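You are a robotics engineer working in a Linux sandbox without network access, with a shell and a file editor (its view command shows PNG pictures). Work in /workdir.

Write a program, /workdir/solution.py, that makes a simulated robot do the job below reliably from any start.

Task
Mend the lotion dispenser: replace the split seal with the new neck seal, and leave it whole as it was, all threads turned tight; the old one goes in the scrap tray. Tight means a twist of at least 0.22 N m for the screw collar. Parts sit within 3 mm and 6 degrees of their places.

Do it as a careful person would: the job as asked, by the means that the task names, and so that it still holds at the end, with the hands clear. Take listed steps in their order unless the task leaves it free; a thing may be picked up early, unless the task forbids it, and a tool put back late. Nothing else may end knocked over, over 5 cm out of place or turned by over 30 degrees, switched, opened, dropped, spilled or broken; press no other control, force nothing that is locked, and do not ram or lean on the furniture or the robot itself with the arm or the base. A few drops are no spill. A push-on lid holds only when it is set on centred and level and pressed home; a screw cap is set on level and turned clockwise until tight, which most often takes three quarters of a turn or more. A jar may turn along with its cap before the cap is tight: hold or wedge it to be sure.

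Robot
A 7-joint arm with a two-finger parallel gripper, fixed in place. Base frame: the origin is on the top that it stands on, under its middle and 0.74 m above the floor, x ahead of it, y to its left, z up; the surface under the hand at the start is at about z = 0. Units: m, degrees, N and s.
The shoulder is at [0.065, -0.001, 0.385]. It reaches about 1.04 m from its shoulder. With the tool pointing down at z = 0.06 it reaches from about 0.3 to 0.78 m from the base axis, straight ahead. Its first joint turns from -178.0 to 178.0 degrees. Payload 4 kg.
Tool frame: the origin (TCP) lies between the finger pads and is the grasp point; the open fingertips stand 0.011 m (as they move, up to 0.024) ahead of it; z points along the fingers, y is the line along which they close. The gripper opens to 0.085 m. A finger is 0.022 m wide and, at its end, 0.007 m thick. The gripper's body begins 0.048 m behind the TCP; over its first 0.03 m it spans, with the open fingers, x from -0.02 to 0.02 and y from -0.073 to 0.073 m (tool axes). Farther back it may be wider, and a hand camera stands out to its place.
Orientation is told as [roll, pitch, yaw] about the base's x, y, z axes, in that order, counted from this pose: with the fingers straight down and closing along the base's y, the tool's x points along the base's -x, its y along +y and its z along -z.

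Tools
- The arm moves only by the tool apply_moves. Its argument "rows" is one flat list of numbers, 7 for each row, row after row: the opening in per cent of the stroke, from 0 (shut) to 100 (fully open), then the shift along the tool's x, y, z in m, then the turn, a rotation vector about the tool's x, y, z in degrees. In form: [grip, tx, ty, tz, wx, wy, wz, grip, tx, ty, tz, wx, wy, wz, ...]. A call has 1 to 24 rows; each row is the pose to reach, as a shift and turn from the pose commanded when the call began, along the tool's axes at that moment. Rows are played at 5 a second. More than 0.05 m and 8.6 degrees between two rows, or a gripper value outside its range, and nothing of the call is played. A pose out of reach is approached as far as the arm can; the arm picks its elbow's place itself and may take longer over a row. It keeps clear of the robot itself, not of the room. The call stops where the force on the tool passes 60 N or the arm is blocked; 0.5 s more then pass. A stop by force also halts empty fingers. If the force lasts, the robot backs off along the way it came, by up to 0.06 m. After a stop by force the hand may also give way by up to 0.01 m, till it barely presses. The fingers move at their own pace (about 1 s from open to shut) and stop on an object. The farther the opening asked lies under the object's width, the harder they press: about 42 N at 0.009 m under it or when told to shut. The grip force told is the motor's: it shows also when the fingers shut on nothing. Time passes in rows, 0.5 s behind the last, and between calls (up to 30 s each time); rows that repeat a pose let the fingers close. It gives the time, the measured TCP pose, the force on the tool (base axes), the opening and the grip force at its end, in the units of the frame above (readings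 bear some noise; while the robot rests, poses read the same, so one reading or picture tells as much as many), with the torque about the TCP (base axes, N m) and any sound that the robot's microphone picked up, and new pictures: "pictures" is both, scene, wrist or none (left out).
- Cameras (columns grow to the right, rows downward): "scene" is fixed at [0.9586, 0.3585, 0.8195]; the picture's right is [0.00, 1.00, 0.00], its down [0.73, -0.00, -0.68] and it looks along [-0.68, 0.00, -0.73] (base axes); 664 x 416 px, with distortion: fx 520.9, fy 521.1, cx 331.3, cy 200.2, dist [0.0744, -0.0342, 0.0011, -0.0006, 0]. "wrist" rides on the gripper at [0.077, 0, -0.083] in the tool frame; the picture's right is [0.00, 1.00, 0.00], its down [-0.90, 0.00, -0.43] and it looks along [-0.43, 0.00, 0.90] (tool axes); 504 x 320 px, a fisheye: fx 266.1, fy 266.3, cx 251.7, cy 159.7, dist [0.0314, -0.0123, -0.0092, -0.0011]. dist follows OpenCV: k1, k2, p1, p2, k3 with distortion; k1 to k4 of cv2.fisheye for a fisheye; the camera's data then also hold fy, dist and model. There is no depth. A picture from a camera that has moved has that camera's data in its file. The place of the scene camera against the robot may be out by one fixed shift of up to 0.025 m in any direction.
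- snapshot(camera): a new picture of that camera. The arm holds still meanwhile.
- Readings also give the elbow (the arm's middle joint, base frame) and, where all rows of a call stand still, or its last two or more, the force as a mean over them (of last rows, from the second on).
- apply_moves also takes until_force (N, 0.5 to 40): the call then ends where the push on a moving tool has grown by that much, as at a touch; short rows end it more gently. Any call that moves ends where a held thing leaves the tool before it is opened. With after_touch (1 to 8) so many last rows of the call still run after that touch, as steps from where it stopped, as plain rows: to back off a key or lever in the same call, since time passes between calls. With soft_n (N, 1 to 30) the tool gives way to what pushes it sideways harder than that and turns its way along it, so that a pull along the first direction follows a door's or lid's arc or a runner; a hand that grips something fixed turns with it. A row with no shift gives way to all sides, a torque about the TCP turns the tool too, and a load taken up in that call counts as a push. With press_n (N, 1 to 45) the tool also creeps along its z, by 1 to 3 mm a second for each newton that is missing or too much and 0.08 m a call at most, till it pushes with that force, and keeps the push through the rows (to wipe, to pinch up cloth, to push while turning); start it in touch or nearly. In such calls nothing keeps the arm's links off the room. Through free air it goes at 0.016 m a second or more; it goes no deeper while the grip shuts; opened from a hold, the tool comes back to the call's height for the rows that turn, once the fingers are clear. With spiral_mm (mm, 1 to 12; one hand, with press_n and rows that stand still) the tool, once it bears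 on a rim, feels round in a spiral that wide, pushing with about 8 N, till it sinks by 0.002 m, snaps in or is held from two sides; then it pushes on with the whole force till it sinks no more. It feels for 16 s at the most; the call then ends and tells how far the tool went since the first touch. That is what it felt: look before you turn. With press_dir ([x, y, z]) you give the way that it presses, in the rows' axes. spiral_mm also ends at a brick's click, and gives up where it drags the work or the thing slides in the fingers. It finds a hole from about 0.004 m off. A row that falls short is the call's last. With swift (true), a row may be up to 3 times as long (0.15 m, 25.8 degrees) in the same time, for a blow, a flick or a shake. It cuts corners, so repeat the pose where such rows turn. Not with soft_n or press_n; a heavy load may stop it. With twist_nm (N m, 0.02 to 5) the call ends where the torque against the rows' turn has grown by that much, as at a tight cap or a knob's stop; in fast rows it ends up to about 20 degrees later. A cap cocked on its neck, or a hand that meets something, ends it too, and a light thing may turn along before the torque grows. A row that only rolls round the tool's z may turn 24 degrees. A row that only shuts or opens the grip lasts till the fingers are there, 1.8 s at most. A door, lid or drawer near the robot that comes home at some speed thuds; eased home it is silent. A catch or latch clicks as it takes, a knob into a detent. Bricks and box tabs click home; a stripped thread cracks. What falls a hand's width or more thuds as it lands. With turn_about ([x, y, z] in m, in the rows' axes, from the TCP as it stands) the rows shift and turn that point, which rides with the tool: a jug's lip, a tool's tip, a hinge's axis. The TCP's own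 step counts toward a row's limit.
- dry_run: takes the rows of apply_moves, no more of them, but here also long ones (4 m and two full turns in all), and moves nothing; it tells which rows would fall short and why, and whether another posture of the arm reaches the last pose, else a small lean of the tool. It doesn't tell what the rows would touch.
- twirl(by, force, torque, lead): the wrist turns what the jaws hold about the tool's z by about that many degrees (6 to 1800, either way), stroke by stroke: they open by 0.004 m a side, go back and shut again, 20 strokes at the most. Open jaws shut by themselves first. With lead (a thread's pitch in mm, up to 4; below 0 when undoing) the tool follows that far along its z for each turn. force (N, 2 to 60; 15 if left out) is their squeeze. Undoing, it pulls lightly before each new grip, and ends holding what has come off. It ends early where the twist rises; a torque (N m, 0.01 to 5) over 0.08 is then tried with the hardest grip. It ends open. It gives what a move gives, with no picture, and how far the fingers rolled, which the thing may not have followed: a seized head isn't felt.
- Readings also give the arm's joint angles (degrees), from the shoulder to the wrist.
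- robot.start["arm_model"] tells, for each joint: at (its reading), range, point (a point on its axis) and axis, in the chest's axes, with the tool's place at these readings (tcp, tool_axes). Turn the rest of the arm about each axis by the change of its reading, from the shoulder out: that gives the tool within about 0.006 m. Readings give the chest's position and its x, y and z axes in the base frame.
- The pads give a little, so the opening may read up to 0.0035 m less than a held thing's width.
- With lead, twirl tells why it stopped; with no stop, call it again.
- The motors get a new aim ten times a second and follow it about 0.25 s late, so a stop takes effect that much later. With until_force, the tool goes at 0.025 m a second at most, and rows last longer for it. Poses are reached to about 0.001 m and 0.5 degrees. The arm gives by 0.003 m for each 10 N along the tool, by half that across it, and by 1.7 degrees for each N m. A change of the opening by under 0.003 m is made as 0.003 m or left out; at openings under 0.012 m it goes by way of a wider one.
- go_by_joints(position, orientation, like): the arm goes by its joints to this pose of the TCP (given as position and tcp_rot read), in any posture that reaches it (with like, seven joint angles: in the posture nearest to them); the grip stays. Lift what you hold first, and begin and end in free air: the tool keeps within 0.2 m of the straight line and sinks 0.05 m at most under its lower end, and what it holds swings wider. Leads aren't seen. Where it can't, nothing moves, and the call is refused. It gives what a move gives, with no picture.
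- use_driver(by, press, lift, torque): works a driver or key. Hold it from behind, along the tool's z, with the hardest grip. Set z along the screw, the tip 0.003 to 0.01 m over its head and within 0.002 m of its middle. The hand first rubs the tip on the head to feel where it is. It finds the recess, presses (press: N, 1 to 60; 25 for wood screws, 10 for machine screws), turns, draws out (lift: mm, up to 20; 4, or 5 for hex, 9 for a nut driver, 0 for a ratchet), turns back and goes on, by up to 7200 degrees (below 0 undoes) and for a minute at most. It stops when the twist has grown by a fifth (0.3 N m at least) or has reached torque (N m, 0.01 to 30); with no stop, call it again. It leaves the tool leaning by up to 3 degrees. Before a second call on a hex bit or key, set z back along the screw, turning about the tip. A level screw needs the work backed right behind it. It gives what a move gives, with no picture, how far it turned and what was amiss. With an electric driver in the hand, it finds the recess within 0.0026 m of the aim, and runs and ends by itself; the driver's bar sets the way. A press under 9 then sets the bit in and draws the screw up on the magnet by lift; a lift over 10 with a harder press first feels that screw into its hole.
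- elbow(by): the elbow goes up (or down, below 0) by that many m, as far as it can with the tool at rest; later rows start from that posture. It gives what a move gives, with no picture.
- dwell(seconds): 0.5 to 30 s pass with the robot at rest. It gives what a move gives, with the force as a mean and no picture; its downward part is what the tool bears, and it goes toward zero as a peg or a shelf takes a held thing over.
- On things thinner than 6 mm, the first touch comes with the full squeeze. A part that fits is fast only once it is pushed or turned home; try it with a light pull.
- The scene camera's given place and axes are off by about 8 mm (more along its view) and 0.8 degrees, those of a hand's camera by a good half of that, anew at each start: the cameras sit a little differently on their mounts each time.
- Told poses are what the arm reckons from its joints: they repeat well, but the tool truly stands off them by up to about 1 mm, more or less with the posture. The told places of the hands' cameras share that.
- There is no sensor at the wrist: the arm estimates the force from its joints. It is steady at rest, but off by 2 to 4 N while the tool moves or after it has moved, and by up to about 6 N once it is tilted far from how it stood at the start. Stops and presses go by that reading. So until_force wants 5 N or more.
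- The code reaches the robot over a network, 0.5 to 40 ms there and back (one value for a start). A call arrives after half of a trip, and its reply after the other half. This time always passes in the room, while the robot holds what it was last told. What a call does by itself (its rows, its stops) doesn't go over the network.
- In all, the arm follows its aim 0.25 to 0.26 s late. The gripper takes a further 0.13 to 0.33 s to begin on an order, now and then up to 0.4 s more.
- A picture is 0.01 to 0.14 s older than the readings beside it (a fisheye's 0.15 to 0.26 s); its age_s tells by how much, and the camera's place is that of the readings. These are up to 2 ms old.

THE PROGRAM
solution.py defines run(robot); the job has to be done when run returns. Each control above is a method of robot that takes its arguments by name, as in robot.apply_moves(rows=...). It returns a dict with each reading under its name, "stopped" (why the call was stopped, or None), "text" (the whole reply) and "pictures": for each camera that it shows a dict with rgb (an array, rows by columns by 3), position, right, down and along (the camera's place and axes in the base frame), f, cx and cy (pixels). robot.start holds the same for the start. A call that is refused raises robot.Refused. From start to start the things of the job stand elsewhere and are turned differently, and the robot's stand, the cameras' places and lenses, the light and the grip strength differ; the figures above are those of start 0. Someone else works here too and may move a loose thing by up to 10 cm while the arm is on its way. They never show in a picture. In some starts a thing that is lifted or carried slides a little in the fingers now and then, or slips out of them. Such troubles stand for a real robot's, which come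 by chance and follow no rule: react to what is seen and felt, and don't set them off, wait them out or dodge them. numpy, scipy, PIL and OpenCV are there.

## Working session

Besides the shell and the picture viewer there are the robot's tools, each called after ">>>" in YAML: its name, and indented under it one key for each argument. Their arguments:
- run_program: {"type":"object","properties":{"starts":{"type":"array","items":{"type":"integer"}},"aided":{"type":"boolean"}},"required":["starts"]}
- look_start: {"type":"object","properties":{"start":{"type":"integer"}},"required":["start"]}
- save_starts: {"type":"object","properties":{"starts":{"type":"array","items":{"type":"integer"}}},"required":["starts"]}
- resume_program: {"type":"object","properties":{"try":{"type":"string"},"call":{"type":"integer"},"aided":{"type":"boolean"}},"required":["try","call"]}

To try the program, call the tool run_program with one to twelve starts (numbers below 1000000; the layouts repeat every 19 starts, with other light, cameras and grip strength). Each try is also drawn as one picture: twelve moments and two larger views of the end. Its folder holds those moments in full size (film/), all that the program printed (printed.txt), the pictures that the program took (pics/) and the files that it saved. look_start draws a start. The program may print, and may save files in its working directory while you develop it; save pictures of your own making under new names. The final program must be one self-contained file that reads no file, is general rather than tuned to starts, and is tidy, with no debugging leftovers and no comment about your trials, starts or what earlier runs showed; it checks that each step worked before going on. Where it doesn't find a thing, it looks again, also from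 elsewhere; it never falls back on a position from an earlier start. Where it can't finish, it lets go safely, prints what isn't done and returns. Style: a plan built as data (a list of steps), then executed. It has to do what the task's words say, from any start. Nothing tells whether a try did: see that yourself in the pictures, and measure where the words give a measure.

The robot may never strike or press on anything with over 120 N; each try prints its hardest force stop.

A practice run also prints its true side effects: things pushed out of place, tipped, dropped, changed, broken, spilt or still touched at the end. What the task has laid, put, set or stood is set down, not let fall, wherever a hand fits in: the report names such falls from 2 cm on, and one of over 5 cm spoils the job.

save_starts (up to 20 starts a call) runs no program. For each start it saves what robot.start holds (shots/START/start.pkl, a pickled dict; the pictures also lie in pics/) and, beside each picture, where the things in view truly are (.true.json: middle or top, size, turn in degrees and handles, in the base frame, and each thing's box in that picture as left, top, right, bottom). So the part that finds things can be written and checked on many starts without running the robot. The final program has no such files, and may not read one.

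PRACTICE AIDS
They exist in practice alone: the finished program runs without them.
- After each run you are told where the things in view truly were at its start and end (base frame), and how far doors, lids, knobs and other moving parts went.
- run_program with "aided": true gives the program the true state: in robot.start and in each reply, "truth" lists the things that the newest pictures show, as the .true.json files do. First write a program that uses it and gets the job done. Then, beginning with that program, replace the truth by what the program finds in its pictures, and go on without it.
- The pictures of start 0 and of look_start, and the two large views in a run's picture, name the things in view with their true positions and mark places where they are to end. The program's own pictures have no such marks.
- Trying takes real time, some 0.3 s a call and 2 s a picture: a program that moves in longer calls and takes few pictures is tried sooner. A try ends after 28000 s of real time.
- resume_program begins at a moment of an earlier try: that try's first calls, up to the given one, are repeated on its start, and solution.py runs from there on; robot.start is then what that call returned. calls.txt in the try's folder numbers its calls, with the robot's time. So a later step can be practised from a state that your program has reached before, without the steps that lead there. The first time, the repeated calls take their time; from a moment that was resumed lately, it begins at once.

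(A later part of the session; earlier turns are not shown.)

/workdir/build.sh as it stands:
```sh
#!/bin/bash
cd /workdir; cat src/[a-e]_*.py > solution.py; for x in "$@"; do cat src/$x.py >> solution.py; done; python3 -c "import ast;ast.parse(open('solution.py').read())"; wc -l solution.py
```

```bash
cd /workdir; cat src/c_grip.py; sed -n 1,330p src/d_job.py
```

```text
# ---------------------------------------------------------------- ways to grip

# A place to grip a part by: a stretch of a frame's z axis, the middle of a plain grip on it and the height of the TCP
# in that grip; the part's width there, the opening that clears it and the opening that holds it.
Handle = namedtuple('Handle', 'low high middle tcp width open shut frame cost', defaults=(Pose(), 0))
PARTS = {
    'head': Handle(0.0, 0.020, 0.012, 0.0265, 0.026, 0.050, 0.0),
    'collar': Handle(0.0, 0.028, 0.019, 0.029, 0.056, 0.075, 0.0),
    'pump': Handle(0.003, 0.027, 0.018, 0.033, 0.022, 0.050, 0.0),
    'old seal': Handle(0.006, 0.0156, 0.012, 0.0298, 0.045, 0.057, 0.039),
    'new seal': Handle(0.006, 0.0156, 0.012, 0.0298, 0.045, 0.057, 0.040),
}


def spare(frame, low, high, width, cost, shut=0.0):
    return Handle(low, high, (low + high) / 2, (low + high) / 2 + 0.016, width, width + 0.018, shut, frame, cost)


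# Other handles, by which a part can at least be laid elsewhere.
RADIAL, TANGENTIAL = np.column_stack([Y, UP, X]), np.column_stack([-X, UP, Y])
SEAL_RIM = spare(Pose((0.016, 0, 0.0078), TANGENTIAL), -0.008, 0.008, 0.0156, 45, 0.010)
SPARES = {
    'head': [spare(Pose(0.011 * UP, RADIAL), -0.011, 0.011, 0.022, 25), spare(Pose(0.0164 * UP, RADIAL), 0.022, 0.044, 0.008, 42)],
    'collar': [spare(Pose((0.025, 0, 0.014), TANGENTIAL), -0.011, 0.011, 0.028, 35)],
    'pump': [spare(Pose(), -0.037, 0.0, 0.026, 34), spare(Pose(), -0.075, -0.049, 0.008, 56), spare(Pose(), -0.095, -0.073, 0.008, 67)],
    'old seal': [SEAL_RIM],
    'new seal': [SEAL_RIM],
}
APPROACH, TIP_ROOM, MOST_LEAN = 0.045, 0.002, 66

# The ways in which a part rests on the table, the best first. For each, its tilt there and then the tilts from which
# it tips into that rest by itself.
SEAL_TILTS = [(0, 25, 45, 65), (90,), (180,)]
TILTS = {'head': [(0, 10, 20), (100, 115), (180,)], 'collar': [(0, 20, 35, 55), (90,), (180,)], 'pump': [(79,)],
         'old seal': SEAL_TILTS, 'new seal': SEAL_TILTS}

# A pose in which a part may be let go: on what, how far the hand may lean there, how far above it the part may be,
# and what choosing it costs.
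Stop = namedtuple('Stop', 'where pose lean drop cost', defaults=(0.0, 0))
# A hold is the hand's pose in the frame of the part that it has. Holds are many of them, as arrays.
Holds = namedtuple('Holds', 'handle p R cost family')
Grip = namedtuple('Grip', 'cost hand hold handle', defaults=(None, None, None))


def hold_families(skin, handle, twists):
    """Holds whose pads close across a handle, with their costs. Those that differ only by a shift come as one family."""
    def contact(points):
        inside = np.minimum(0.011 - abs(points[..., 0]), tip - points[..., 2])
        return ramp(inside, 0, 0.004).sum(-1)

    tip, plain = fingertip(handle.width), Pose(handle.tcp * UP, DOWN)
    line, skin = np.arange(handle.low, handle.high, MM)[:, None] * UP, handle.frame.local(skin)
    shifts = np.mgrid[-15:16:3, 0:1, -6:1:3].reshape(3, -1).T * MM
    for twist, lean in product(twists, range(-180, 180, 5)):
        hold = plain.turned(turn(UP * twist) @ turn(Y * lean), handle.middle * UP)
        firm = np.minimum(contact(hold.local(line) - shifts[:, None]) / contact(plain.local(line)), 1)
        x, y, z = np.moveaxis(hold.local(skin) - shifts[:, None], -1, 0)
        beside = np.where((abs(y) > handle.width / 2 + 0.002) & (z < tip + 0.0025), abs(x) - 0.011, 1).min(1)
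        cost = 60 * (1 - firm) + 20 * ramp(-beside, -0.006, -0.002) + np.linalg.norm(shifts, axis=1) / MM + min(abs(twist), 30)
        good = (beside > 0.0025) & (z.min(1) > -0.042) & (firm > 0.33)
        yield [(handle.frame * hold * Pose(shifts[i]), handle.cost + cost[i]) for i in np.flatnonzero(good)]


@lru_cache
def holds_on(name, handle):
    """All holds on a part by one handle. A round part's are not spun about its axis."""
    twists = range(-180, 180, 15 if handle is PARTS[name] else 90) if name == 'head' else [0]
    families = hold_families(SKINS[name], handle, twists)
    found = [(hold.p, hold.R, cost, index) for index, family in enumerate(families) for hold, cost in family]
    return Holds(handle, *map(np.array, zip(*found)))


@lru_cache
def hand_corners(handle):
    """The outermost points of the hand, open and shut on a handle, in the tool frame."""
    points = np.vstack([hand_points(opening) for opening in (handle.open, handle.width)])
    points = points[:, :3] + (points[:, 3:] - MM) * unit(points[:, :3] * [1, 1, 0])
    return points[ConvexHull(points).vertices]


def lean_and_room(handle, pose, holds):
    """For holds on a part at a pose: how far the hand leans, and how high its lowest point is over the table."""
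    up = pose.R[2] @ holds.R
    room = pose.p[2] + holds.p @ pose.R[2] + (up @ hand_corners(handle).T).min(-1)
    return np.degrees(np.arccos(np.clip(-up[..., 2], -1, 1))), room


def serves(stop, holds):
    """Whether holds will do for a stop: a part that has to be fitted must be held across its upper end."""
    x, y, z = np.moveaxis(holds.p + 0.013 * holds.R[..., 2], -1, 0)
    return (z > 0) & (np.hypot(x, y) < 0.022) & (abs(holds.R[..., 2, 1]) < 0.3) | (stop.where in ('table', 'tray'))


def lean_cost(lean):
    return lean * (1 + lean / 40)


def awkwardness(hand, handle, obstacles):
    """What a hand pose costs for the arm and for want of room; infinite where it cannot be."""
    back = hand.shifted(-APPROACH * hand.axis)
    cost = max(strain(pose, obstacles.bench) for pose in (hand, back, hand.shifted(0.12 * UP)))
    aside = min(obstacles.gap(pose, hand_points(handle.open))[0] for pose in (hand, back)) if cost < np.inf else 0
    failures = sum(np.linalg.norm(hand.p - bad.p) < 0.015 and hand.turn_to(bad) < 20 for bad in obstacles.failed)
    return cost + 60 * failures + 1000 * max(0.015 - aside, 0) if aside > 0 and failures < 2 else np.inf


def hand_for(name, handle, hold, stop, obstacles, further=lambda hand: 0):
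    """The cost and pose of the best hand that has a part at a stop in a given hold, counting any further costs."""
    lean, room = lean_and_room(handle, stop.pose, hold)
    drop = max(TIP_ROOM - room, 0)
    if lean > stop.lean + 8 or drop > stop.drop + 0.003 or not serves(stop, hold):
        return np.inf, None
    hands = [(stop.pose * hold).shifted(drop * UP)]
    if name != 'head' or stop.where != 'bottle':
        pivot = middle(name, stop.pose)
        ahead = bearing(pivot) - 90 - heading(hands[0].R[:, 1])
        hands = [hands[0].turned(turn(UP * (ahead + angle)), pivot) for angle in range(-180, 180, 15)]
    best = np.inf, None
    for cost, hand in sorted(((awkwardness(hand, handle, obstacles), hand) for hand in hands), key=first):
        if cost < best[0]:
            best = min(best, (cost + further(hand), hand), key=first)
    return best[0] + lean_cost(lean) + 4 * drop / MM + stop.cost, best[1]


def spun_poses(name, pose):
    """The poses that a part has as well as this one, since it is round."""
    if name == 'head':
        return [pose]
    level = unit(cross(UP, pose.axis)) if 4 < pose.tilt < 176 else turn(UP * bearing(pose.p)) @ Y
    x = unit(cross(level, pose.axis))
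    squared = Pose(pose.p, np.column_stack([x, cross(pose.axis, x), pose.axis]))
    return [squared * Pose(R=turn(UP * angle)) for angle in range(0, 360, 15)]


def plan_grip(name, holds, pose, around, stop, around_stop, near, thorough, best):
    """The cheapest grip that takes a part at a pose and can bring it to a stop, or else the best one so far.
    Tries the best hold of each family, or a few of each."""
    lean, room = lean_and_room(holds.handle, stop.pose, holds)
    drop = np.maximum(TIP_ROOM - room, 0)
    at_best = lean_cost(lean) + 4 * drop / MM + stop.cost
    base = np.where((lean <= stop.lean) & (drop <= stop.drop) & serves(stop, holds), holds.cost + at_best, np.inf)
    options, at_stop = [], {}
    for spun in spun_poses(name, pose):
        lean, room = lean_and_room(holds.handle, spun, holds)
        bound = np.where((lean <= MOST_LEAN) & (room >= TIP_ROOM), base + lean_cost(lean), np.inf)
        order = np.argsort(bound)[:np.isfinite(bound).sum()]
        kinds = holds.family[order] * 4 + (order % 4 if thorough else 0)
        options += [(bound[i], i, spun) for i in order[np.unique(kinds, return_index=True)[1]]]
    for bound, i, spun in sorted(options, key=first):
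        if bound >= best.cost:
            break
        hold = Pose(holds.p[i], holds.R[i])
        hand = spun * hold
        cost = bound + awkwardness(hand, holds.handle, around) + (hand.turn_to(near) / 6 if near else 0)
        if cost < best.cost:
            if i not in at_stop:
                at_stop[i] = hand_for(name, holds.handle, hold, stop, around_stop)[0] - at_best[i]
            best = min(best, Grip(cost + at_stop[i], hand, hold, holds.handle), key=first)
    return best


# ---------------------------------------------------------------- the job

# Heights at which the parts sit on the bottle, and how far above that they are clear of it.
SEATS = {'old seal': 0.127, 'new seal': 0.127, 'pump': 0.143, 'collar': 0.121, 'head': 0.178}
CLEAR = {'old seal': 0.025, 'new seal': 0.025, 'pump': 0.11, 'collar': 0.075, 'head': 0.026}
ON_RIM = {'pump': 0.0025, 'collar': 0.0025, 'head': 0.0112}  # a part that bears higher than this has missed its way in
THREAD_START, STAND_TOP, HIGH = 0.1275, 0.102, 0.37
TIGHTENING_TORQUE = 0.55
ASKEW = (0, 15, -15, 25, -25)  # in a tight spot the closing fingers may turn a part square by so much
TIPPINGS = [0 * X, 180 * X, 180 * Y] + [angle * axis for axis in (X, Y, UP) for angle in (-45, -20, 20, 45)]
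TWISTS = (-20, -15, -10, -5, 5, 10, 15, 20)  # turns of the head that are tried, since a fit does not find them by itself
LIKELY, SURE = 0.5, 0.62  # scores from which a fit may be the thing, and is taken for it without more ado


def on_table(slack, yaw=0):
    return slack, slack, 0, 0, 0, yaw


def loose(name, pose, slack, turn_slack):
    return Body(name, pose, (slack,) * 3 + (turn_slack,) * 3, pivot=SKINS[name].mean(0))


class Job:
    def __init__(self, robot):
        self.robot, self.arm, self.room = robot, Arm(robot), Room()
        self.handle = PARTS['head']  # the handle that the fingers last went for
        self.held = None  # the part in the hand
        self.hold = self.first_hold = None  # the hand's pose in that part's frame, now and when it was taken
        self.spout_turn = 0.0  # the spout's first direction, against the bottle's
        self.last_seen = None  # where to begin looking for a part that is lost
        self.held_width = None  # how wide it is between the fingers
        self.refusals = 0  # how often the held part has not gone to its goal

    # ------------------------------------------------------------ looking

    def look(self):
        view = self.arm.look()
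        if not self.held:
            self.room.note_table(view)
        return view

    def others(self, name):
        """The things that may hide this one."""
        return self.room.bodies(name) + ([Body(self.held, self.arm.hand * self.hold.inverse())] if self.held else [])

    def refit(self, name, views, slack, pose=None):
        """Fits a thing near where it is thought to be; gives its pose and score."""
        body = Body(name, pose or self.room.poses[name], slack, pivot=UP * (PARTS[name].middle if name in PARTS else 0))
        body, score = best_fit([body], views, self.others(name))
        return body.pose, score

    def look_at(self, point, height, facing=0):
        """Looks at a point from about a height above it. Gives None where the hand cannot get a view."""
        points, obstacles = hand_points(self.arm.opening), self.room.obstacles()
        across = cross(unit((point - SHOULDER) * [1, 1, 0]), UP)
        for above in np.arange(height, max(height, 0.3) + 0.01, 0.03):
            for lean in (0, 15, -15, 30, -30, 45):
                hand = overhead(point, point[2] + above, bearing(point) + facing).turned(turn(across * lean), point)
                if clear_posture(hand, obstacles.bench) and min(obstacles.gap(hand, points)) > 0.015:
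                    with suppress(OutOfReach):
                        self.travel(hand)
                        return self.look()
                    return None
        return None

    def looks_at(self, point, height, facings):
        return [view for view in (self.look_at(point, height, facing) for facing in facings) if view]

    def sweep(self, around):
        """Sets of views from high up, near a point first and then from all round the bottle."""
        bottle = self.room.poses['bottle'].p
        aside = (around - bottle) * [1, 1, 0]
        spots = [bottle + unit(aside) * min(np.linalg.norm(aside), 0.18)]
        spots += [bottle + 0.18 * turn(UP * (bearing(bottle) + angle)) @ X for angle in (-90, 0, 90, 180)]
        spots += [bottle + 0.3 * turn(UP * (bearing(bottle) + angle)) @ X for angle in (-60, -120, 120, 60)]
        for spot in spots:
            views = self.looks_at(spot, HIGH - 0.04, (-90, 0, 90))
            if views:
                yield views

    def dispenser_places(self):
        """Places to try for the dispenser: from the scene camera first, then from looking round with the hand's."""
        arm, start = self.arm, self.arm.hand.p
        view = View(self.robot.start['pictures']['scene'], arm.cameras['scene'])
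        view.learn_grey()
        yield from candidates('dispenser', [view], 1.3)[:2]
        for angle, facing in product((0, -30), (0, -90, 90)):
            spot = turn(UP * angle) @ start
            with suppress(Trouble):
                arm.settle(overhead(spot, HIGH + 0.06, bearing(spot) + facing))
            yield from candidates('dispenser', [arm.look()], 1.2)[:1]
            yield from candidates('dispenser', [arm.look('scene')], 1.6)[:1]

    def survey(self):
        """Finds the dispenser and the things around it, and learns how the hand's camera sits."""
        arm = self.arm
        for place in self.dispenser_places():
            with suppress(OutOfReach):
                arm.rise(max(HIGH - arm.aim.p[2], 0), 0.035)
                arm.settle(overhead(place, HIGH, bearing(place)))
                view = arm.look()
                view.learn_grey()
                near = [p for p in candidates('dispenser', [view], 1.2) if np.linalg.norm(p - place) < 0.12]
                if near and self.calibrate(near[0], view):
                    return
        raise Lost('the dispenser is not to be seen')

    def calibrate(self, place, view):
        """Looks at the dispenser from several sides and fits it and the camera's mount together."""
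        arm, room, views = self.arm, self.room, [view]
        view.camera.mount = Pose()
        collar = Body('collar', upright(place, SEATS['collar']), on_table(15))
        fit([collar], views, (6, 4, 3, 2))
        heads = [Body('head', upright(collar.pose.p, SEATS['head'], yaw), on_table(3, 10)) for yaw in range(0, 360, 15)]
        head, score = best_fit(heads, views, [Body('collar', collar.pose)], (3, 2, 1))
        if score < LIKELY:
            return False
        bodies = [collar, Body('head', head.pose, on_table(15, 10))]
        for facing, height in ((-90, 0.31), (90, 0.31), (90, 0.24), (-90, 0.24), (0, 0.24)):
            arm.move(overhead(collar.pose.p, height, bearing(place) + facing))
            views.append(arm.look())
            fit(bodies, views, (7, 5, 3, 2), calibrate=True)
        for spot in candidates('stand', views, 2.0)[:1]:
            bodies.append(Body('stand', upright(spot), on_table(8)))
        fit(bodies, views, (3, 2, 1.5, 1, 0.8, 0.8, 0.8), calibrate=True)
        if min(match(body, views, bodies) for body in bodies[:2]) < SURE:
            return False
        room.poses = {body.name: body.pose for body in bodies}
        for name in ('old seal', 'pump', 'neck', 'nest', 'bottle'):
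            room.poses[name] = upright(collar.pose.p, SEATS.get(name, 0), room.poses['head'].yaw)
        for name in ('bottle', 'nest'):
            room.poses[name], _ = self.refit(name, views, on_table(0.3, 8))
        room.bench = arm.bench = room.poses['nest']
        self.spout_turn = wrap(room.poses['head'].yaw - room.poses['bottle'].yaw)
        for view in views:
            room.note_table(view)
        for name in ('stand', 'tray', 'new seal'):
            if name not in room.poses:
                self.find(name, views)
        return True

    def spot(self, name, views):
        """Looks for an upright thing on the table in these views."""
        for place in candidates(name, views, 1.0):
            guesses = [Body(name, upright(place, 0, yaw), on_table(8, 15 * (name == 'tray')))
                       for yaw in (range(0, 180, 30) if name == 'tray' else [0])]
            body, score = best_fit(guesses, views, self.others(name))
            if score > LIKELY:
                self.room.poses[name] = body.pose
                return True
        return False

    def find(self, name, views=()):
        """Finds an upright thing, looking from other places too if need be."""
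        around = self.room.poses.get(name, self.room.poses['bottle']).p
        if not (views and self.spot(name, views) or any(self.spot(name, more) for more in self.sweep(around))):
            raise Lost(f'the {name} is not to be seen')

    def lose(self, name):
        """Stops trusting what is known of a part's pose."""
        if name in self.room.poses:
            self.last_seen = self.room.poses.pop(name).p

    def search(self, name):
        """Finds a part that has been moved or has fallen, in whatever way it lies. Goes low only once it is seen."""
        self.arm.jaws(STROKE)
        rejected = []
        for views in self.sweep(self.last_seen):
            for score, seen, poses in self.suspects(name, views)[:3]:
                if not any(np.linalg.norm(seen.p - other.p) < 0.015 and not unlike(name, seen, other) for other in rejected):
                    if self.inspect(name, seen, poses, views):
                        return
                    rejected.append(seen)
        raise Lost(f'the {name} is not to be seen')

    def suspects(self, name, views):
        """What may be a lost part in views from afar, the likeliest first: its score, its pose and other guesses."""
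        groups = [[loose(name, pose, 6, 8) for pose in poses] for poses in self.room.sightings(name, views)]
        groups += [[Body(name, pose, (1, 1, 1, 1, 1, 8)) for pose in poses] for poses in self.fallen_back(name)]
        found = []
        for guesses in groups:
            body, score = best_fit(guesses, views, self.others(name), (4, 3, 2, 1.5, 1))
            if name == 'pump' and score > LIKELY - 0.2:
                slid = [loose(name, body.pose.shifted(by * MM * body.pose.axis), 3, 4) for by in (-8, -4, 0, 4, 8)]
                body, score = best_fit(slid, views, self.others(name), (2, 1.5, 1))
            if score > LIKELY:
                found.append((score, body.pose, [guess.start for guess in guesses]))
        return sorted(found, key=first, reverse=True)

    def fallen_back(self, name):
        """Groups of poses that a part has if it is back on the bottle or in the stand."""
        poses = self.room.poses
        yaws = range(0, 360, 20 if name == 'head' else 360)
        seats = [[upright(poses['neck'].p, SEATS[name] + high, yaw) for high in (0, 0.008) for yaw in yaws]]
        return seats + [[upright(poses['stand'].p, STAND_TOP)]] * (name == 'pump')

    def inspect(self, name, seen, poses, far):
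        """Looks closely from three sides at a part seen from afar, and takes the pose that is borne out best, if any is."""
        room, point, others = self.room, middle(name, seen), self.others(name)
        room.poses[name] = seen
        try:
            views = self.looks_at(point, 0.1, (-100, 0, 100))
        finally:
            del room.poses[name]
        floor = lowest(name, poses[0])

        def fitted(start):
            body = loose(name, start.shifted(UP * max(floor - lowest(name, start), 0)), 8, 15)
            fit([body, *others], views + far, (6, 4, 3, 2, 1.5, 1, 0.8))
            above = (lowest(name, body.pose) - floor) / MM
            outline = match(body, views, others) - 0.25 * ramp(-above, 1, 6) - 0.08 * ramp(above, 1.5, 6)
            return outline + match(body, views, others, Trace.detail), outline, body.pose

        best = max(map(fitted, [seen, *poses, *(pose.shifted(point - middle(name, pose)) for pose in poses)]), key=first)
        for _ in range(5):
            merit, score, pose = best
            if 0.1 < score < 0.8:
                tipped = [pose.turned(turn(pose.R @ by), middle(name, pose)) for by in TIPPINGS]
                best = max(best, *map(fitted, tipped), key=first)
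            if best[0] < merit + 0.02:
                break
        if best[1] > SURE:
            room.poses[name] = at_rest(name, best[2], floor)
        return name in room.poses

    def measure(self, name, view):
        """A part's pose near the known one: at the known height and tilt if the picture bears that out."""
        known = self.room.poses[name]
        yaw = 8 * (name == 'head' or 10 < known.tilt < 170)
        guesses = [known.turned(turn(UP * twist), known.p) for twist in TWISTS] if name == 'head' else []
        level, score = max((self.refit(name, [view], on_table(4, yaw), pose) for pose in [known, *guesses]), key=second)
        free, free_score = self.refit(name, [view], (4, 4, 3, 4, 4, yaw), level)
        off = abs(free.p[2] - level.p[2]) > 0.003 or angle_between(free.axis, level.axis) > 5
        return (free, free_score) if off and free_score > score + 0.05 else (level, score)

    def locate(self, name, where=None):
        """Goes over a part and measures it, searching if it is not where it was. Gives the grip that takes it."""
        room = self.room
        for _ in range(5):
            searched = name not in room.poses
            if searched:
                self.search(name)
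            before, grip = room.poses[name], self.choose_grip(name, where)
            if not self.approach(grip):
                continue
            pose, score = self.measure(name, self.look())
            if score < (LIKELY - 0.1 if searched else SURE):
                room.failed += [grip.hand] * searched
                self.lose(name)
                continue
            room.poses[name] = pose
            grip = self.choose_grip(name, where, grip.hand)
            if np.linalg.norm(pose.p - before.p) < 0.01 and self.approach(grip):
                return grip
        raise Stuck(f'the {name} cannot be made out')

    def approach(self, grip):
        """Goes to where the way in to a grip begins; tells whether the arm got there."""
        self.handle = grip.handle
        self.arm.jaws(grip.handle.open)
        try:
            self.travel(grip.hand.shifted(-APPROACH * grip.hand.axis))
        except OutOfReach:
            self.room.failed.append(grip.hand)
            return False
        return True

    def check_hold(self):
        """Measures how the held part sits in the fingers now. Gives the view."""
        name, handle, arm = self.held, self.handle, self.arm
        view = self.look()
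        if not arm.gripping:
            raise Trouble(f'the {name} is not in the fingers')
        if abs(arm.width - self.held_width) > 0.005:
            self.held_width, self.refusals = arm.width, 2
            raise Trouble(f'the {name} has turned over in the fingers')
        shape = 'held ' + name if 'held ' + name in SHAPES and handle is not SEAL_RIM else name
        slack = 3, 0.6, 3, 0.8, 10, 10 * (name == 'head')

        def fitted(hold, x=0, z=0, tilt=0):
            body = Body(shape, arm.hand * hold.inverse(), slack, arm.hand.R, handle.frame.apply(handle.middle * UP))
            body.offset = np.array([x, 0, z, 0, tilt, 0], float)
            return best_fit([body], [view])[1], body.pose.inverse() * arm.hand

        score, hold = fitted(self.hold)
        fits = [(score + 0.03, hold)]
        near = [(0, 0, tilt) for tilt in (-6, 6, -12, 12)] + [(0, 4, 0)]
        for slides in (near, product((-5, 0, 5), (0, 5, 10), range(-42, 43, 7))):
            fits += [fitted(self.first_hold, *slide) for slide in slides]
            if name == 'head':
                fits += [fitted(Pose(R=turn(UP * twist)) * max(fits, key=first)[1]) for twist in TWISTS]
            score, hold = max(fits, key=first)
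            if score > SURE:
                break
        if score > LIKELY - 0.1:
            self.hold = hold
        return view

    # ------------------------------------------------------------ planning

    def goal(self, name, where):
        """The stops at which a part is where it is to go."""
        poses = self.room.poses
        if where == 'table':
            spot = self.room.free_spot(name, 0.095, 0.1)
            return [Stop(where, upright(spot), 30)]
        if where == 'stand':
            return [Stop(where, upright(poses['stand'].p, STAND_TOP), 55)]
        if where == 'tray':
            return [Stop(where, resting(name, up, upright(poses['tray'].p, TRAY_FLOOR).p), 35) for up in (UP, -UP)]
        stack = [poses[host].p for host in ('neck', 'old seal', 'new seal', 'pump') if host != name and host in poses]
        axis = [p for p in stack if np.linalg.norm((p - stack[0])[:2]) < 0.008][-1]
        height = THREAD_START if name == 'collar' else SEATS[name]
        return [Stop(where, upright(axis, height, poses['bottle'].yaw + self.spout_turn), 25)]

    def stages(self, name, where):
        """Groups of stops for a part, the most wanted first: its goal, then places where it can be gripped anew."""
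        if where:
            yield self.goal(name, where)
        if name == 'pump':
            yield from (self.goal(name, holder) for holder in ('stand', 'bottle') if holder != where)
        spot = self.room.free_spot(name, 0.13)
        about = X if name == 'head' else Y
        for tilts in TILTS[name]:
            yield [Stop('table', resting(name, turn(about * angle) @ UP, spot), MOST_LEAN, 0.013, 2 * (tilt - tilts[0]))
                   for tilt in tilts for angle in ((tilt, -tilt) if tilt % 180 else (tilt,))]

    def best_grip(self, name, pose, stops, near=None, thorough=False):
```

```bash
cd /workdir; sed -n 331,720p src/d_job.py; cat src/y_inject.py src/z_dev.py
```

```text
        best, around, around_stops = Grip(np.inf), self.room.around(name, pose), self.room.around(name, stops[0].pose)
        for handle, stop in product([PARTS[name], *SPARES[name]], stops):
            best = plan_grip(name, holds_on(name, handle), pose, around, stop, around_stops, near, thorough, best)
        return best

    def choose_grip(self, name, where, near=None):
        """The grip that takes a part so that it can go to the most wanted stop."""
        pose = self.room.poses[name]
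        if name == 'collar' and self.on_thread(pose):
            hand = overhead(pose.p, pose.p[2] + PARTS[name].tcp, bearing(pose.p))
            return Grip(0, hand, Pose(PARTS[name].tcp * UP, DOWN), PARTS[name])
        for thorough, askew in [(False, 0)] + [(True, angle) for angle in ASKEW]:
            for stops in self.stages(name, where):
                grip = self.best_grip(name, pose.turned(turn(UP * askew), middle(name, pose)), stops, near, thorough)
                if grip.hand:
                    return grip
        raise Stuck(f'the hand cannot get at the {name}')

    def choose_stop(self, where):
        """The most wanted stop to which the held part can go as it is held, and the hand pose there."""
        name = self.held

        def next_stage(stop):
            """A part that is laid on its side should lie so that it can be stood up from there."""
            if stop.where != 'table' or not 70 < stop.pose.tilt < 120:
                return lambda hand: 0
            stops = next(self.stages(name, None))
            return lambda hand: min(self.best_grip(name, self.left_at(stop, hand), stops).cost, 999)

        for stops in self.stages(name, where):
            plans = [(*self.hand_at(stop, next_stage(stop)), stop) for stop in stops]
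            cost, hand, stop = min(plans, key=first)
            if hand:
                return stop, hand
        raise Stuck(f'the {name} cannot be set down as it is held')

    def hand_at(self, stop, further):
        return hand_for(self.held, self.handle, self.hold, stop, self.room.around(self.held, stop.pose), further)

    def left_at(self, stop, hand):
        """The pose in which the held part comes to rest when the hand lets it go at a stop."""
        pose = hand * self.hold.inverse()
        return upright(pose.p, stop.pose.p[2]) * Pose(R=pose.R) if stop.where == 'table' else stop.pose

    def on_thread(self, pose):
        off = pose.p - upright(self.room.poses['neck'].p, SEATS['collar']).p
        return np.linalg.norm(off[:2]) < 0.005 and abs(off[2]) < 0.01 and pose.tilt < 7

    def gauge(self):
        """Gives a measure of the room that the hand, with what it holds, has at a pose."""
        points, obstacles = hand_points(self.arm.opening), self.room.obstacles()
        if self.held:
            skin = self.hold.local(SKINS[self.held][::4])
            points = np.vstack([points, np.c_[skin, np.zeros(len(skin))]])
        return lambda pose: min(obstacles.gap(pose, points))

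    def route(self, goal):
        """The corners of a way that goes up as far as is needed, across, and down. A held part is carried low."""
        arm, start, gap = self.arm, self.arm.aim, self.gauge()
        at_ends = max(min(gap(start), gap(goal)) - 0.003, 0.001)

        def free(a, b, margin):
            return all(gap(pose) > margin for pose in arm.path(a, b, 0.02))

        least = max(min(start.p[2], 0.3), goal.p[2])
        for level in np.arange(least, max(least, HIGH) + 0.01, 0.02):
            up, down = (pose.shifted(UP * max(level - pose.p[2], 0)) for pose in (start, goal))
            if free(up, down, min(0.008, at_ends)):
                break
        if not self.held:
            return up, down, goal
        margin, across = np.clip(at_ends, 0.008, 0.015), [up] + arm.path(up, down, 0.02)
        joins = [i for i, pose in enumerate(across) if i == 0 or free(start, pose, margin)]
        leaves = [j for j, pose in enumerate(across) if pose is across[-1] or free(pose, goal, margin)]
        ways = [(across[i], across[j], goal) for i in joins for j in leaves if i <= j]
        return min(ways, key=lambda way: sum(np.linalg.norm(b.p - a.p) for a, b in zip((start, *way), way)))

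    def travel(self, goal):
        """Goes to a pose, gently if a part is held. Where the arm gets cramped on the way, goes again in another posture."""
        step = 0.02 if self.held else 0.035
        with suppress(OutOfReach):
            for pose in self.route(goal):
                self.arm.move(pose, step)
            return
        wanted = clear_posture(goal, self.room.bench)
        self.change_posture(wanted.swivel if wanted and self.arm.fell_short else SWIVEL)
        for pose in self.route(goal):
            self.arm.move(pose, step)

    def change_posture(self, swivel):
        """Goes high over the bottle and untwists the arm there. A move by the joints swings wide, so none is made low down."""
        arm, bottle, gap = self.arm, self.room.poses['bottle'].p, self.gauge()
        hub = overhead(bottle, HIGH + 0.04, bearing(bottle))
        drawn_in = overhead(SHOULDER + 0.23 * unit((bottle - SHOULDER) * [1, 1, 0]), hub.p[2], bearing(bottle))
        for over in (Pose(hub.p, swing(arm.aim.axis, -UP) @ arm.aim.R), drawn_in, hub):
            with suppress(OutOfReach):
                arm.follow(arm.aim.shifted(UP * max(hub.p[2] - arm.aim.p[2], 0)), 0.035)
            if min(map(gap, arm.path(arm.aim, over, 0.02))) > min(gap(arm.aim) - 0.003, 0.008):
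                with suppress(OutOfReach):
                    arm.follow(over, 0.035)
            if arm.hand.p[2] > (0.37 if self.held == 'pump' else 0.28):
                with suppress(OutOfReach):
                    return arm.settle(hub, swivel)
            with suppress(OutOfReach):
                arm.lift_elbow()

    # ------------------------------------------------------------ handling

    def reach_in(self, hand):
        if self.arm.feel(hand) > 0.003:
            self.room.failed.append(hand)
            raise Trouble('the fingers met something on the way in')

    def take(self, name, where):
        """Takes a part from wherever it is, pulling or unscrewing it off the bottle."""
        arm, grip = self.arm, self.locate(name, where)
        pose = grip.hand * grip.hold.inverse()
        self.reach_in(grip.hand)
        self.hold = self.first_hold = pose.inverse() * arm.hand
        if name == 'collar' and self.on_thread(pose):
            self.unscrew()
        arm.jaws(grip.handle.shut)
        arm.let_grip_steady()
        self.lose(name)
        if not arm.gripping or abs(arm.width - grip.handle.width) > 0.008:
            raise Trouble(f'the fingers have not got the {name} as they should')
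        self.held, self.held_width, self.refusals = name, arm.width, 0
        arm.rise(0.016, 0.004)
        arm.rise(CLEAR[name] - 0.01 if pose.p[2] > 0.09 else 0.015)
        self.check_hold()

    def unscrew(self):
        for _ in range(2):
            self.arm.twirl(by=-900, force=40, lead=-3)
            if 'come off' in self.arm.stopped:
                return
        raise Trouble('the collar does not come off')

    def put(self, where):
        """Carries the held part to its goal or to a stage on the way, lowers it by feel and lets go. Gives the stop."""
        arm, name = self.arm, self.held
        stop, hand = self.choose_stop(where)
        clear = 0.035 if stop.where in ('table', 'tray') else CLEAR[name]
        for _ in range(3):
            try:
                self.travel(hand.shifted(UP * (clear + 0.005)))
            except OutOfReach:
                self.room.failed.append(hand)
                self.shun(stop)
                raise
            view, before = self.check_hold(), hand
            if stop.where == 'tray':
                stop = self.follow_tray(stop, view)
            _, hand = self.hand_at(stop, before.turn_to)
            if hand is None:
                raise Trouble(f'the {name} has slid too far in the fingers')
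            if hand.turn_to(before) < 8 and np.linalg.norm(hand.p - before.p) < 0.015:
                break
        arm.move(hand.shifted(UP * clear))
        arm.heard = ''
        high = self.lower(hand)
        if stop.where in ('bottle', 'stand') and high > ON_RIM.get(name, np.inf):
            high = self.feel_in(hand)
        if name == 'head' and stop.where == 'bottle':
            high = self.snap_on(hand)
        if high > 0.006 and not (stop.where == 'table' and self.refusals > 2):
            arm.rise(clear - high, 0.008)
            self.shun(stop)
            raise Trouble(f'the {name} does not go down into its place')
        self.held, self.room.poses[name] = None, self.left_at(stop, hand)
        arm.jaws(self.handle.open)
        arm.back_off(APPROACH)
        return stop

    def shun(self, stop):
        """Keeps a spot on the table that has given trouble from being chosen again."""
        if stop.where == 'table':
            self.room.blocked.append(stop.pose.p)

    def follow_tray(self, stop, view):
        """Sees where the tray is now, and moves a stop in it along."""
        poses, before = self.room.poses, self.room.poses['tray']
        pose, score = self.refit('tray', [view], on_table(8, 8))
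        if score > LIKELY:
            poses['tray'] = pose
        else:
            self.find('tray')
        return stop._replace(pose=stop.pose.shifted(poses['tray'].p - before.p))

    def lower(self, hand):
        """Lowers the held part until it bears; gives how far it is still above its place."""
        if self.arm.feel(hand.shifted(0.012 * UP), 6) < 0.002:
            self.arm.feel(hand.shifted(-0.001 * UP), 6, 0.002)
        return self.arm.hand.p[2] - hand.p[2]

    def feel_in(self, hand):
        """Feels round for the opening while the held part bears on a rim."""
        arm = self.arm
        arm.play([arm.aim] * 3, press_n=9, spiral_mm=3, press_dir=(arm.aim.R.T @ -UP).tolist())
        return arm.hand.p[2] - hand.p[2]

    def snap_on(self, hand):
        """Pushes the held head straight down until it snaps onto its stem."""
        arm = self.arm
        for _ in range(10):
            if 'snap' in arm.heard or arm.hand.p[2] < hand.p[2] - 0.003 or arm.reply['contact_force'][2] > 30:
                break
            arm.play([arm.aim.shifted(-0.002 * UP)] * 2)
        high = arm.hand.p[2] - hand.p[2]
        arm.move(arm.hand.shifted(0.0005 * UP))
        return high

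    def press(self, name, opening, top, force):
        """Presses a part home with the fingertips."""
        arm, pose = self.arm, self.room.poses[name]
        hand = overhead(pose.p, top + fingertip(opening), bearing(pose.p))
        arm.move(hand.shifted(0.03 * UP))
        arm.jaws(opening)
        arm.feel(hand.shifted(-0.012 * UP), force, 0.002)
        arm.move(hand.shifted(0.04 * UP), 0.02)
        arm.jaws(PARTS[name].open)

    def check_place(self, name, where):
        """Sees that a part that was let go stands in its place."""
        place = self.room.poses[name]
        if where == 'bottle' and name == 'new seal':
            self.press(name, 0.030, SEATS[name] + 0.016, 12)
        elif where == 'bottle' and name == 'head':
            self.press(name, 0.0, SEATS[name] + 0.022, 25)
        pose, score = self.measure(name, self.look())
        if score < SURE:
            self.lose(name)
            self.search(name)
            pose = self.room.poses[name]
        self.room.poses[name] = pose
        if where == 'tray':
            if self.room.in_tray(middle(name, pose)) and middle(name, pose)[2] < 0.02:
                return
            raise Trouble(f'the {name} is not in the tray')
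        off = pose.p - place.p
        if np.linalg.norm(off[:2]) > (0.03 if where == 'table' else 0.004):
            raise Trouble(f'the {name} is not where it was put')
        if angle_between(pose.axis, place.axis) > 5 or abs(off[2]) > 0.003:
            raise Trouble(f'the {name} does not sit level in its place')
        if name == 'head' and where == 'bottle' and abs(wrap(pose.yaw - place.yaw)) > 3.5:
            raise Trouble('the spout points another way than before')

    def recover(self, name, trouble):
        """After trouble: lets things come to rest, and frees the hand unless it still has the part."""
        arm = self.arm
        if isinstance(trouble, Blocked):
            self.room.bumps.append(arm.hand.apply(hand_points(arm.opening)[:, :3]))
        arm.wait(3)
        if self.held and arm.gripping:
            self.refusals += 1
            return
        self.held, self.last_seen = None, arm.hand.p
        self.lose(name)
        arm.jaws(max(arm.opening, self.handle.open))
        with suppress(OutOfReach):
            arm.follow(arm.aim.shifted(-APPROACH * arm.aim.axis), 0.02)

    def keep_at(self, name, attempt):
        """Repeats an attempt with a part until it tells that it is done, recovering from trouble in between."""
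        stuck = 0
        for _ in range(14):
            try:
                if attempt():
                    return
            except Trouble as trouble:
                stuck += isinstance(trouble, Stuck)
                if isinstance(trouble, Lost) or stuck > 2:
                    raise
                print(f'  {name}: {trouble}')
                self.recover(name, trouble)
        raise Trouble(f'the {name} keeps giving trouble')

    # ------------------------------------------------------------ steps

    def bring(self, name, where):
        self.keep_at(name, lambda: self.try_to_bring(name, where))

    def try_to_bring(self, name, where):
        """Brings a part to its goal, or one stage nearer to it if it lies the wrong way up."""
        if not self.held:
            self.take(name, where)
        taken = self.arm.hand * self.hold.inverse()
        stop = self.put(where if self.refusals < 2 else None)
        if stop.where != where or where == 'table' and stop.pose.tilt > 1:
            if abs(stop.pose.tilt - taken.tilt) < 10 and np.linalg.norm((stop.pose.p - taken.p)[:2]) < 0.1:
                self.shun(stop)
            self.lose(name)
            return False
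        self.check_place(name, where)
        return True

    def look_at_neck(self):
        for facing in (0, 70, -70):
            pose, score = self.refit('neck', self.looks_at(self.room.poses['neck'].p + 0.133 * UP, 0.07, [facing]), on_table(3))
            if score > LIKELY - 0.1:
                self.room.poses['neck'] = pose
                return
        raise Trouble('the open neck cannot be made out')

    def set_collar_on(self):
        self.keep_at('collar', lambda: self.collar_is_on() or self.try_to_bring('collar', 'bottle'))

    def collar_is_on(self):
        """A collar that has slipped may have come down level on its thread."""
        if self.held:
            return False
        if 'collar' not in self.room.poses:
            self.search('collar')
        return self.on_thread(self.room.poses['collar']) and self.room.poses['collar'].tilt < 4

    def tighten(self):
        self.keep_at('collar', self.try_to_tighten)

    def try_to_tighten(self):
        """Turns the collar till it is tight and sees that it has gone all the way down. One that is cocked is set on anew."""
        arm, room = self.arm, self.room
        grip = self.locate('collar')
        if not self.on_thread(room.poses['collar']):
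            self.bring('collar', 'bottle')
            return False
        self.reach_in(grip.hand)
        arm.twirl(by=1000, force=25, torque=TIGHTENING_TORQUE, lead=3)
        tight = 'torque asked for' in arm.stopped
        arm.opening = arm.width
        arm.jaws(PARTS['collar'].open)
        arm.rise(0.075)
        axis = room.poses['collar'].p
        views = self.looks_at(upright(axis, 0.14).p, 0.085, (-60, 60))
        pose, score = self.refit('collar', views, (3, 3, 4, 3, 3, 0), upright(axis, SEATS['collar'] + 0.003))
        down = score > LIKELY and pose.p[2] < SEATS['collar'] + 0.0025 and pose.tilt < 4
        room.poses['collar'] = pose
        if tight and not down:
            print('  collar: it has jammed before it was down')
            self.bring('collar', 'bottle')
        return tight and down

    def look_at_stem(self):
        """Measures the stem and the bottle anew, since the bottle has some play in its nest."""
        poses = self.room.poses
        views = self.looks_at(upright(poses['collar'].p, 0.14).p, 0.085, (60, -60))
        poses['collar'], _ = self.refit('collar', views, on_table(3), upright(poses['collar'].p, SEATS['collar']))
        poses['bottle'], _ = self.refit('bottle', views, on_table(0.3, 3), upright(poses['collar'].p, 0, poses['bottle'].yaw))
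        poses['pump'], _ = self.refit('pump', views, on_table(0.7), upright(poses['collar'].p, SEATS['pump']))

    def stand_clear(self):
        """Sets down what is still held, and lifts the hand away."""
        arm = self.arm
        for _ in range(3):
            if self.held and arm.gripping:
                with suppress(Trouble):
                    self.put(None)
        if self.held and arm.gripping:
            arm.feel(arm.aim.shifted(-arm.aim.p[2] * UP), 6)
        arm.jaws(max(arm.opening, 0.07))
        arm.follow(arm.aim.shifted(UP * max(HIGH - 0.04 - arm.aim.p[2], 0)), 0.035)


PLAN = [
    ('find the things', Job.survey, ()),
    ('pull the head off', Job.bring, ('head', 'table')),
    ('unscrew the collar', Job.bring, ('collar', 'table')),
    ('lift the pump into its stand', Job.bring, ('pump', 'stand')),
    ('put the split seal in the scrap tray', Job.bring, ('old seal', 'tray')),
    ('look at the open neck', Job.look_at_neck, ()),
    ('fit the new seal', Job.bring, ('new seal', 'bottle')),
    ('put the pump back', Job.bring, ('pump', 'bottle')),
    ('set the collar on', Job.set_collar_on, ()),
    ('turn the collar tight', Job.tighten, ()),
    ('look at the stem', Job.look_at_stem, ()),
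    ('press the head on', Job.bring, ('head', 'bottle')),
]


def run(robot):
    job = Job(robot)
    for index, (label, step, arguments) in enumerate(PLAN):
        try:
            step(job, *arguments)
        except Exception as trouble:
            print(f'Stopped: {trouble}. Not done: ' + '; '.join(entry[0] for entry in PLAN[index:]) + '.')
            break
    else:
        print('The dispenser is mended.')
    with suppress(Trouble):
        job.stand_clear()


INJECT = dict(p=0.45, only=None)
_play, _take = Arm.play, Job.take
def take(self, name, where):
    if 'rng' not in STATE:
        STATE['rng'] = np.random.default_rng(int(self.robot.start['pictures']['scene']['rgb'].astype(np.int64).sum())); STATE['seen'] = set()
    STATE['left'] = None
    _take(self, name, where)
    rng, key = STATE['rng'], (STATE.get('step'), STATE.get('cycle'))
    if key not in STATE['seen']:
        STATE['seen'].add(key)
        if rng.random() < INJECT['p'] and (INJECT['only'] is None or name in INJECT['only']):
            goal = self.goal(name, where)[0].pose.p
            STATE['left'] = rng.uniform(0.0, 1) * (np.linalg.norm((goal - self.arm.hand.p)[:2]) + (0 if name == 'pump' else 0.12))
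Job.take = take
def play(self, poses, **options):
    job = STATE['job']
    if job.held and STATE.get('left') is not None and not options:
        for i, (a, b) in enumerate(zip([self.aim] + poses, poses)):
            STATE['left'] -= np.linalg.norm(a.p - b.p)
            if STATE['left'] < 0:
                STATE['left'] = None
                poses = (poses + poses[-1:] * 2)[:i + 1]
                rows = self.rows(poses); shut = self.opening
                for k in range(max(i - 2, 0), len(poses)): rows[7 * k] = 100 * (job.handle.width + 0.005) / STROKE
                self.note(self.call('apply_moves', rows=rows), poses[-1]); self.wait(0.5); _play(self, [self.aim] * 2); self.wait(2); self.look('scene')
                t, b = TRUTH.get(job.held, {}), job.room.poses['bottle']
                dprint('INJECT', job.held, '#%d' % STATE['n'], 'from', r1(b.local(self.hand.p), 2), 'to', r1(b.local(np.array(t.get('centre', (0, 0, 0)))), 3), 'tilt', t.get('tilt'))
                raise Trouble('injected drop')
    _play(self, poses, **options)
Arm.play = play


# ======== dev wrapper ========
import pickle, time, traceback, builtins
_f = open('dev.txt', 'w'); LOG = []; TRUTH = {}; STATE = {}
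NAME = {'pump head': 'head', 'screw collar': 'collar', 'lotion pump': 'pump', 'split seal': 'old seal', 'neck seal': 'new seal'}
def dprint(*a):
    _f.write(' '.join(map(str, a)) + '\n'); _f.flush()
def print(*a):
    dprint('>>', *a); builtins.print(*a)
def r1(x, k=1): return np.round(np.array(x, float), k).tolist()
def centre_of(name, pose):
    s = SKINS[name]; return pose.apply((s.min(0) + s.max(0)) / 2 if name != 'head' else np.array([0.0195, 0, 0.011]))
def versus(name, pose):
    t = TRUTH.get(name)
    if not t: return ''
    return f"err {r1((centre_of(name, pose) - t['centre']) * 1000)} tilt {pose.tilt:.1f}/{t['tilt']}" + (f" yaw {wrap(pose.yaw - t['yaw']):.1f}" if name == 'head' else '')
_call = Arm.call
def call(self, control, **k):
    r = _call(self, control, **k); STATE['n'] = STATE.get('n', 0) + 1
    for t in r.get('truth', []): TRUTH[NAME.get(t['name'], t['name'])] = t
    if control == 'snapshot':
        job = STATE['job']
        LOG.append(dict(tag=f"{STATE.get('step','')} {sys._getframe(2).f_code.co_name if sys._getframe(2).f_code.co_name != 'look' else sys._getframe(3).f_code.co_name}", cam=k['camera'], pic=r['pictures'][k['camera']], p=self.hand.p, R=self.hand.R, truth=r.get('truth'), width=self.width, held=job.held,
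                        hold=(job.hold.p, job.hold.R) if job.held else None, mount=(self.cameras['wrist'].mount.p, self.cameras['wrist'].mount.R), grey=self.cameras[k['camera']].grey,
                        poses={n: (p.p, p.R) for n, p in job.room.poses.items()}, call=STATE['n']))
    elif 'position' in r:
        if self.bench is not None and hasattr(self, 'hand'):
            _h2 = Pose(r['position'], Rotation.from_euler('xyz', r['tcp_rot'], degrees=True).as_matrix() @ turn(UP * 180) @ DOWN)
            STATE['headroom'] = min(STATE.get('headroom', (9, 0)), (round(headroom(self.bench, np.array(r['elbow']), _h2), 3), STATE['n']))
        extra = {x: r[x] for x in r if x in ('heard', 'fingers rolled') or 'reach' in x or 'first touch' in x}
        if r['stopped'] or extra: dprint('    #%d' % STATE['n'], r['t'], control, (r['stopped'] or '')[:60], extra, r['position'], r['contact_force'], r['width'])
    return r
Arm.call = call
import sys
def traced(cls, name, show):
    f = getattr(cls, name)
    def g(self, *a, **k):
        out = f(self, *a, **k); dprint('   ', name, show(self, a, out)); return out
    setattr(cls, name, g); return g
traced(Job, 'measure', lambda s, a, o: f'[{len(LOG)-1}] {a[0]} {o[1]:.2f} {r1(o[0].p*1000)} {versus(a[0], o[0])}')
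traced(Job, 'check_hold', lambda s, a, o: f'[{len(LOG)-1}] {s.held} in hand {r1(s.hold.inverse().p*1000)} {r1(turn_of(DOWN @ s.hold.R))} sc {STATE.get("sc",0):.2f} w {s.arm.width} f {s.arm.reply["grip_force"]} {versus(s.held, s.arm.hand * s.hold.inverse())}')
traced(Job, 'refit', lambda s, a, o: f'{a[0]} {o[1]:.2f} {r1(o[0].p*1000)} tilt {o[0].tilt:.1f} yaw {o[0].yaw:.1f}' + (f" true {TRUTH['bulk lotion bottle']['centre'][:2]} {TRUTH['bulk lotion bottle']['yaw']}" if a[0] in ('bottle', 'neck') and 'bulk lotion bottle' in TRUTH else ''))
for _n in ('lower', 'feel_in', 'snap_on'): traced(Job, _n, lambda s, a, o: f'{o*1000:.1f}')
traced(Job, 'calibrate', lambda s, a, o: f"{o} {r1(s.arm.cameras['wrist'].mount.p*1000)} {r1(turn_of(s.arm.cameras['wrist'].mount.R),2)} spout {s.spout_turn:.1f}")
def _h(h): return f"lean {angle_between(h.axis,-UP):.0f}{'U' if h.R[2,0]>0 else 'D'} roll {posture(h).joints[6] if posture(h) else 999:.0f} strain {strain(h, STATE['job'].room.bench):.0f} at {r1(h.p*1000,0)}"
traced(Job, 'choose_grip', lambda s, a, o: f'{a[0]} w{o.handle.width*1000:.0f} {_h(o.hand)}')
traced(Job, 'choose_stop', lambda s, a, o: f'{o[0].where} tilt {o[0].pose.tilt:.0f} {_h(o[1])}')
traced(Job, 'inspect', lambda s, a, o: f'[{len(LOG)-1}] #{STATE["n"]} {a[0]} {o} ' + (f'{r1(s.room.poses[a[0]].p*1000)} tilt {s.room.poses[a[0]].tilt:.0f} {versus(a[0], s.room.poses[a[0]])}' if o else f'{r1(a[1].p*1000)}'))
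traced(Job, 'change_posture', lambda s, a, o: f'#{STATE["n"]} {a}')
traced(Job, 'recover', lambda s, a, o: f'#{STATE["n"]} held {s.held} {r1(s.arm.hand.p*1000,0)}')
_best_fit = best_fit
def best_fit(*a, **k):
    out = _best_fit(*a, **k); STATE['sc'] = max(out[1], STATE.get('sc', 0)); return out
_ch = Job.check_hold
def check_hold(self):
    STATE['sc'] = 0; return _ch(self)
Job.check_hold = check_hold
_init = Job.__init__
def init(self, robot):
    _init(self, robot); STATE['job'] = self
Job.__init__ = init
def labelled(label, step, args):
    def g(job, *a):
        STATE['step'] = ' '.join(a)[:12] or label[:8]; dprint(f'== {label} #{STATE.get("n",0)} t={job.arm.reply["t"]}')
        try: step(job, *a)
        except Trouble: raise
        except Exception: dprint('CRASH', traceback.format_exc()); raise
    return label, g, args
PLAN = [labelled(*e) for e in PLAN]
_run = run
def run(robot):
    t0 = time.process_time()
    try: _run(robot)
    except Exception: dprint(traceback.format_exc()); builtins.print(traceback.format_exc()[-600:])
    finally:
        dprint('cpu', round(time.process_time() - t0), 'calls', STATE.get('n'), 'headroom', STATE.get('headroom'))
        pickle.dump(LOG, open('log.pkl', 'wb'))
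```

```bash
cd /workdir; ./build.sh z_dev y_inject
```

```text
2004 solution.py
```

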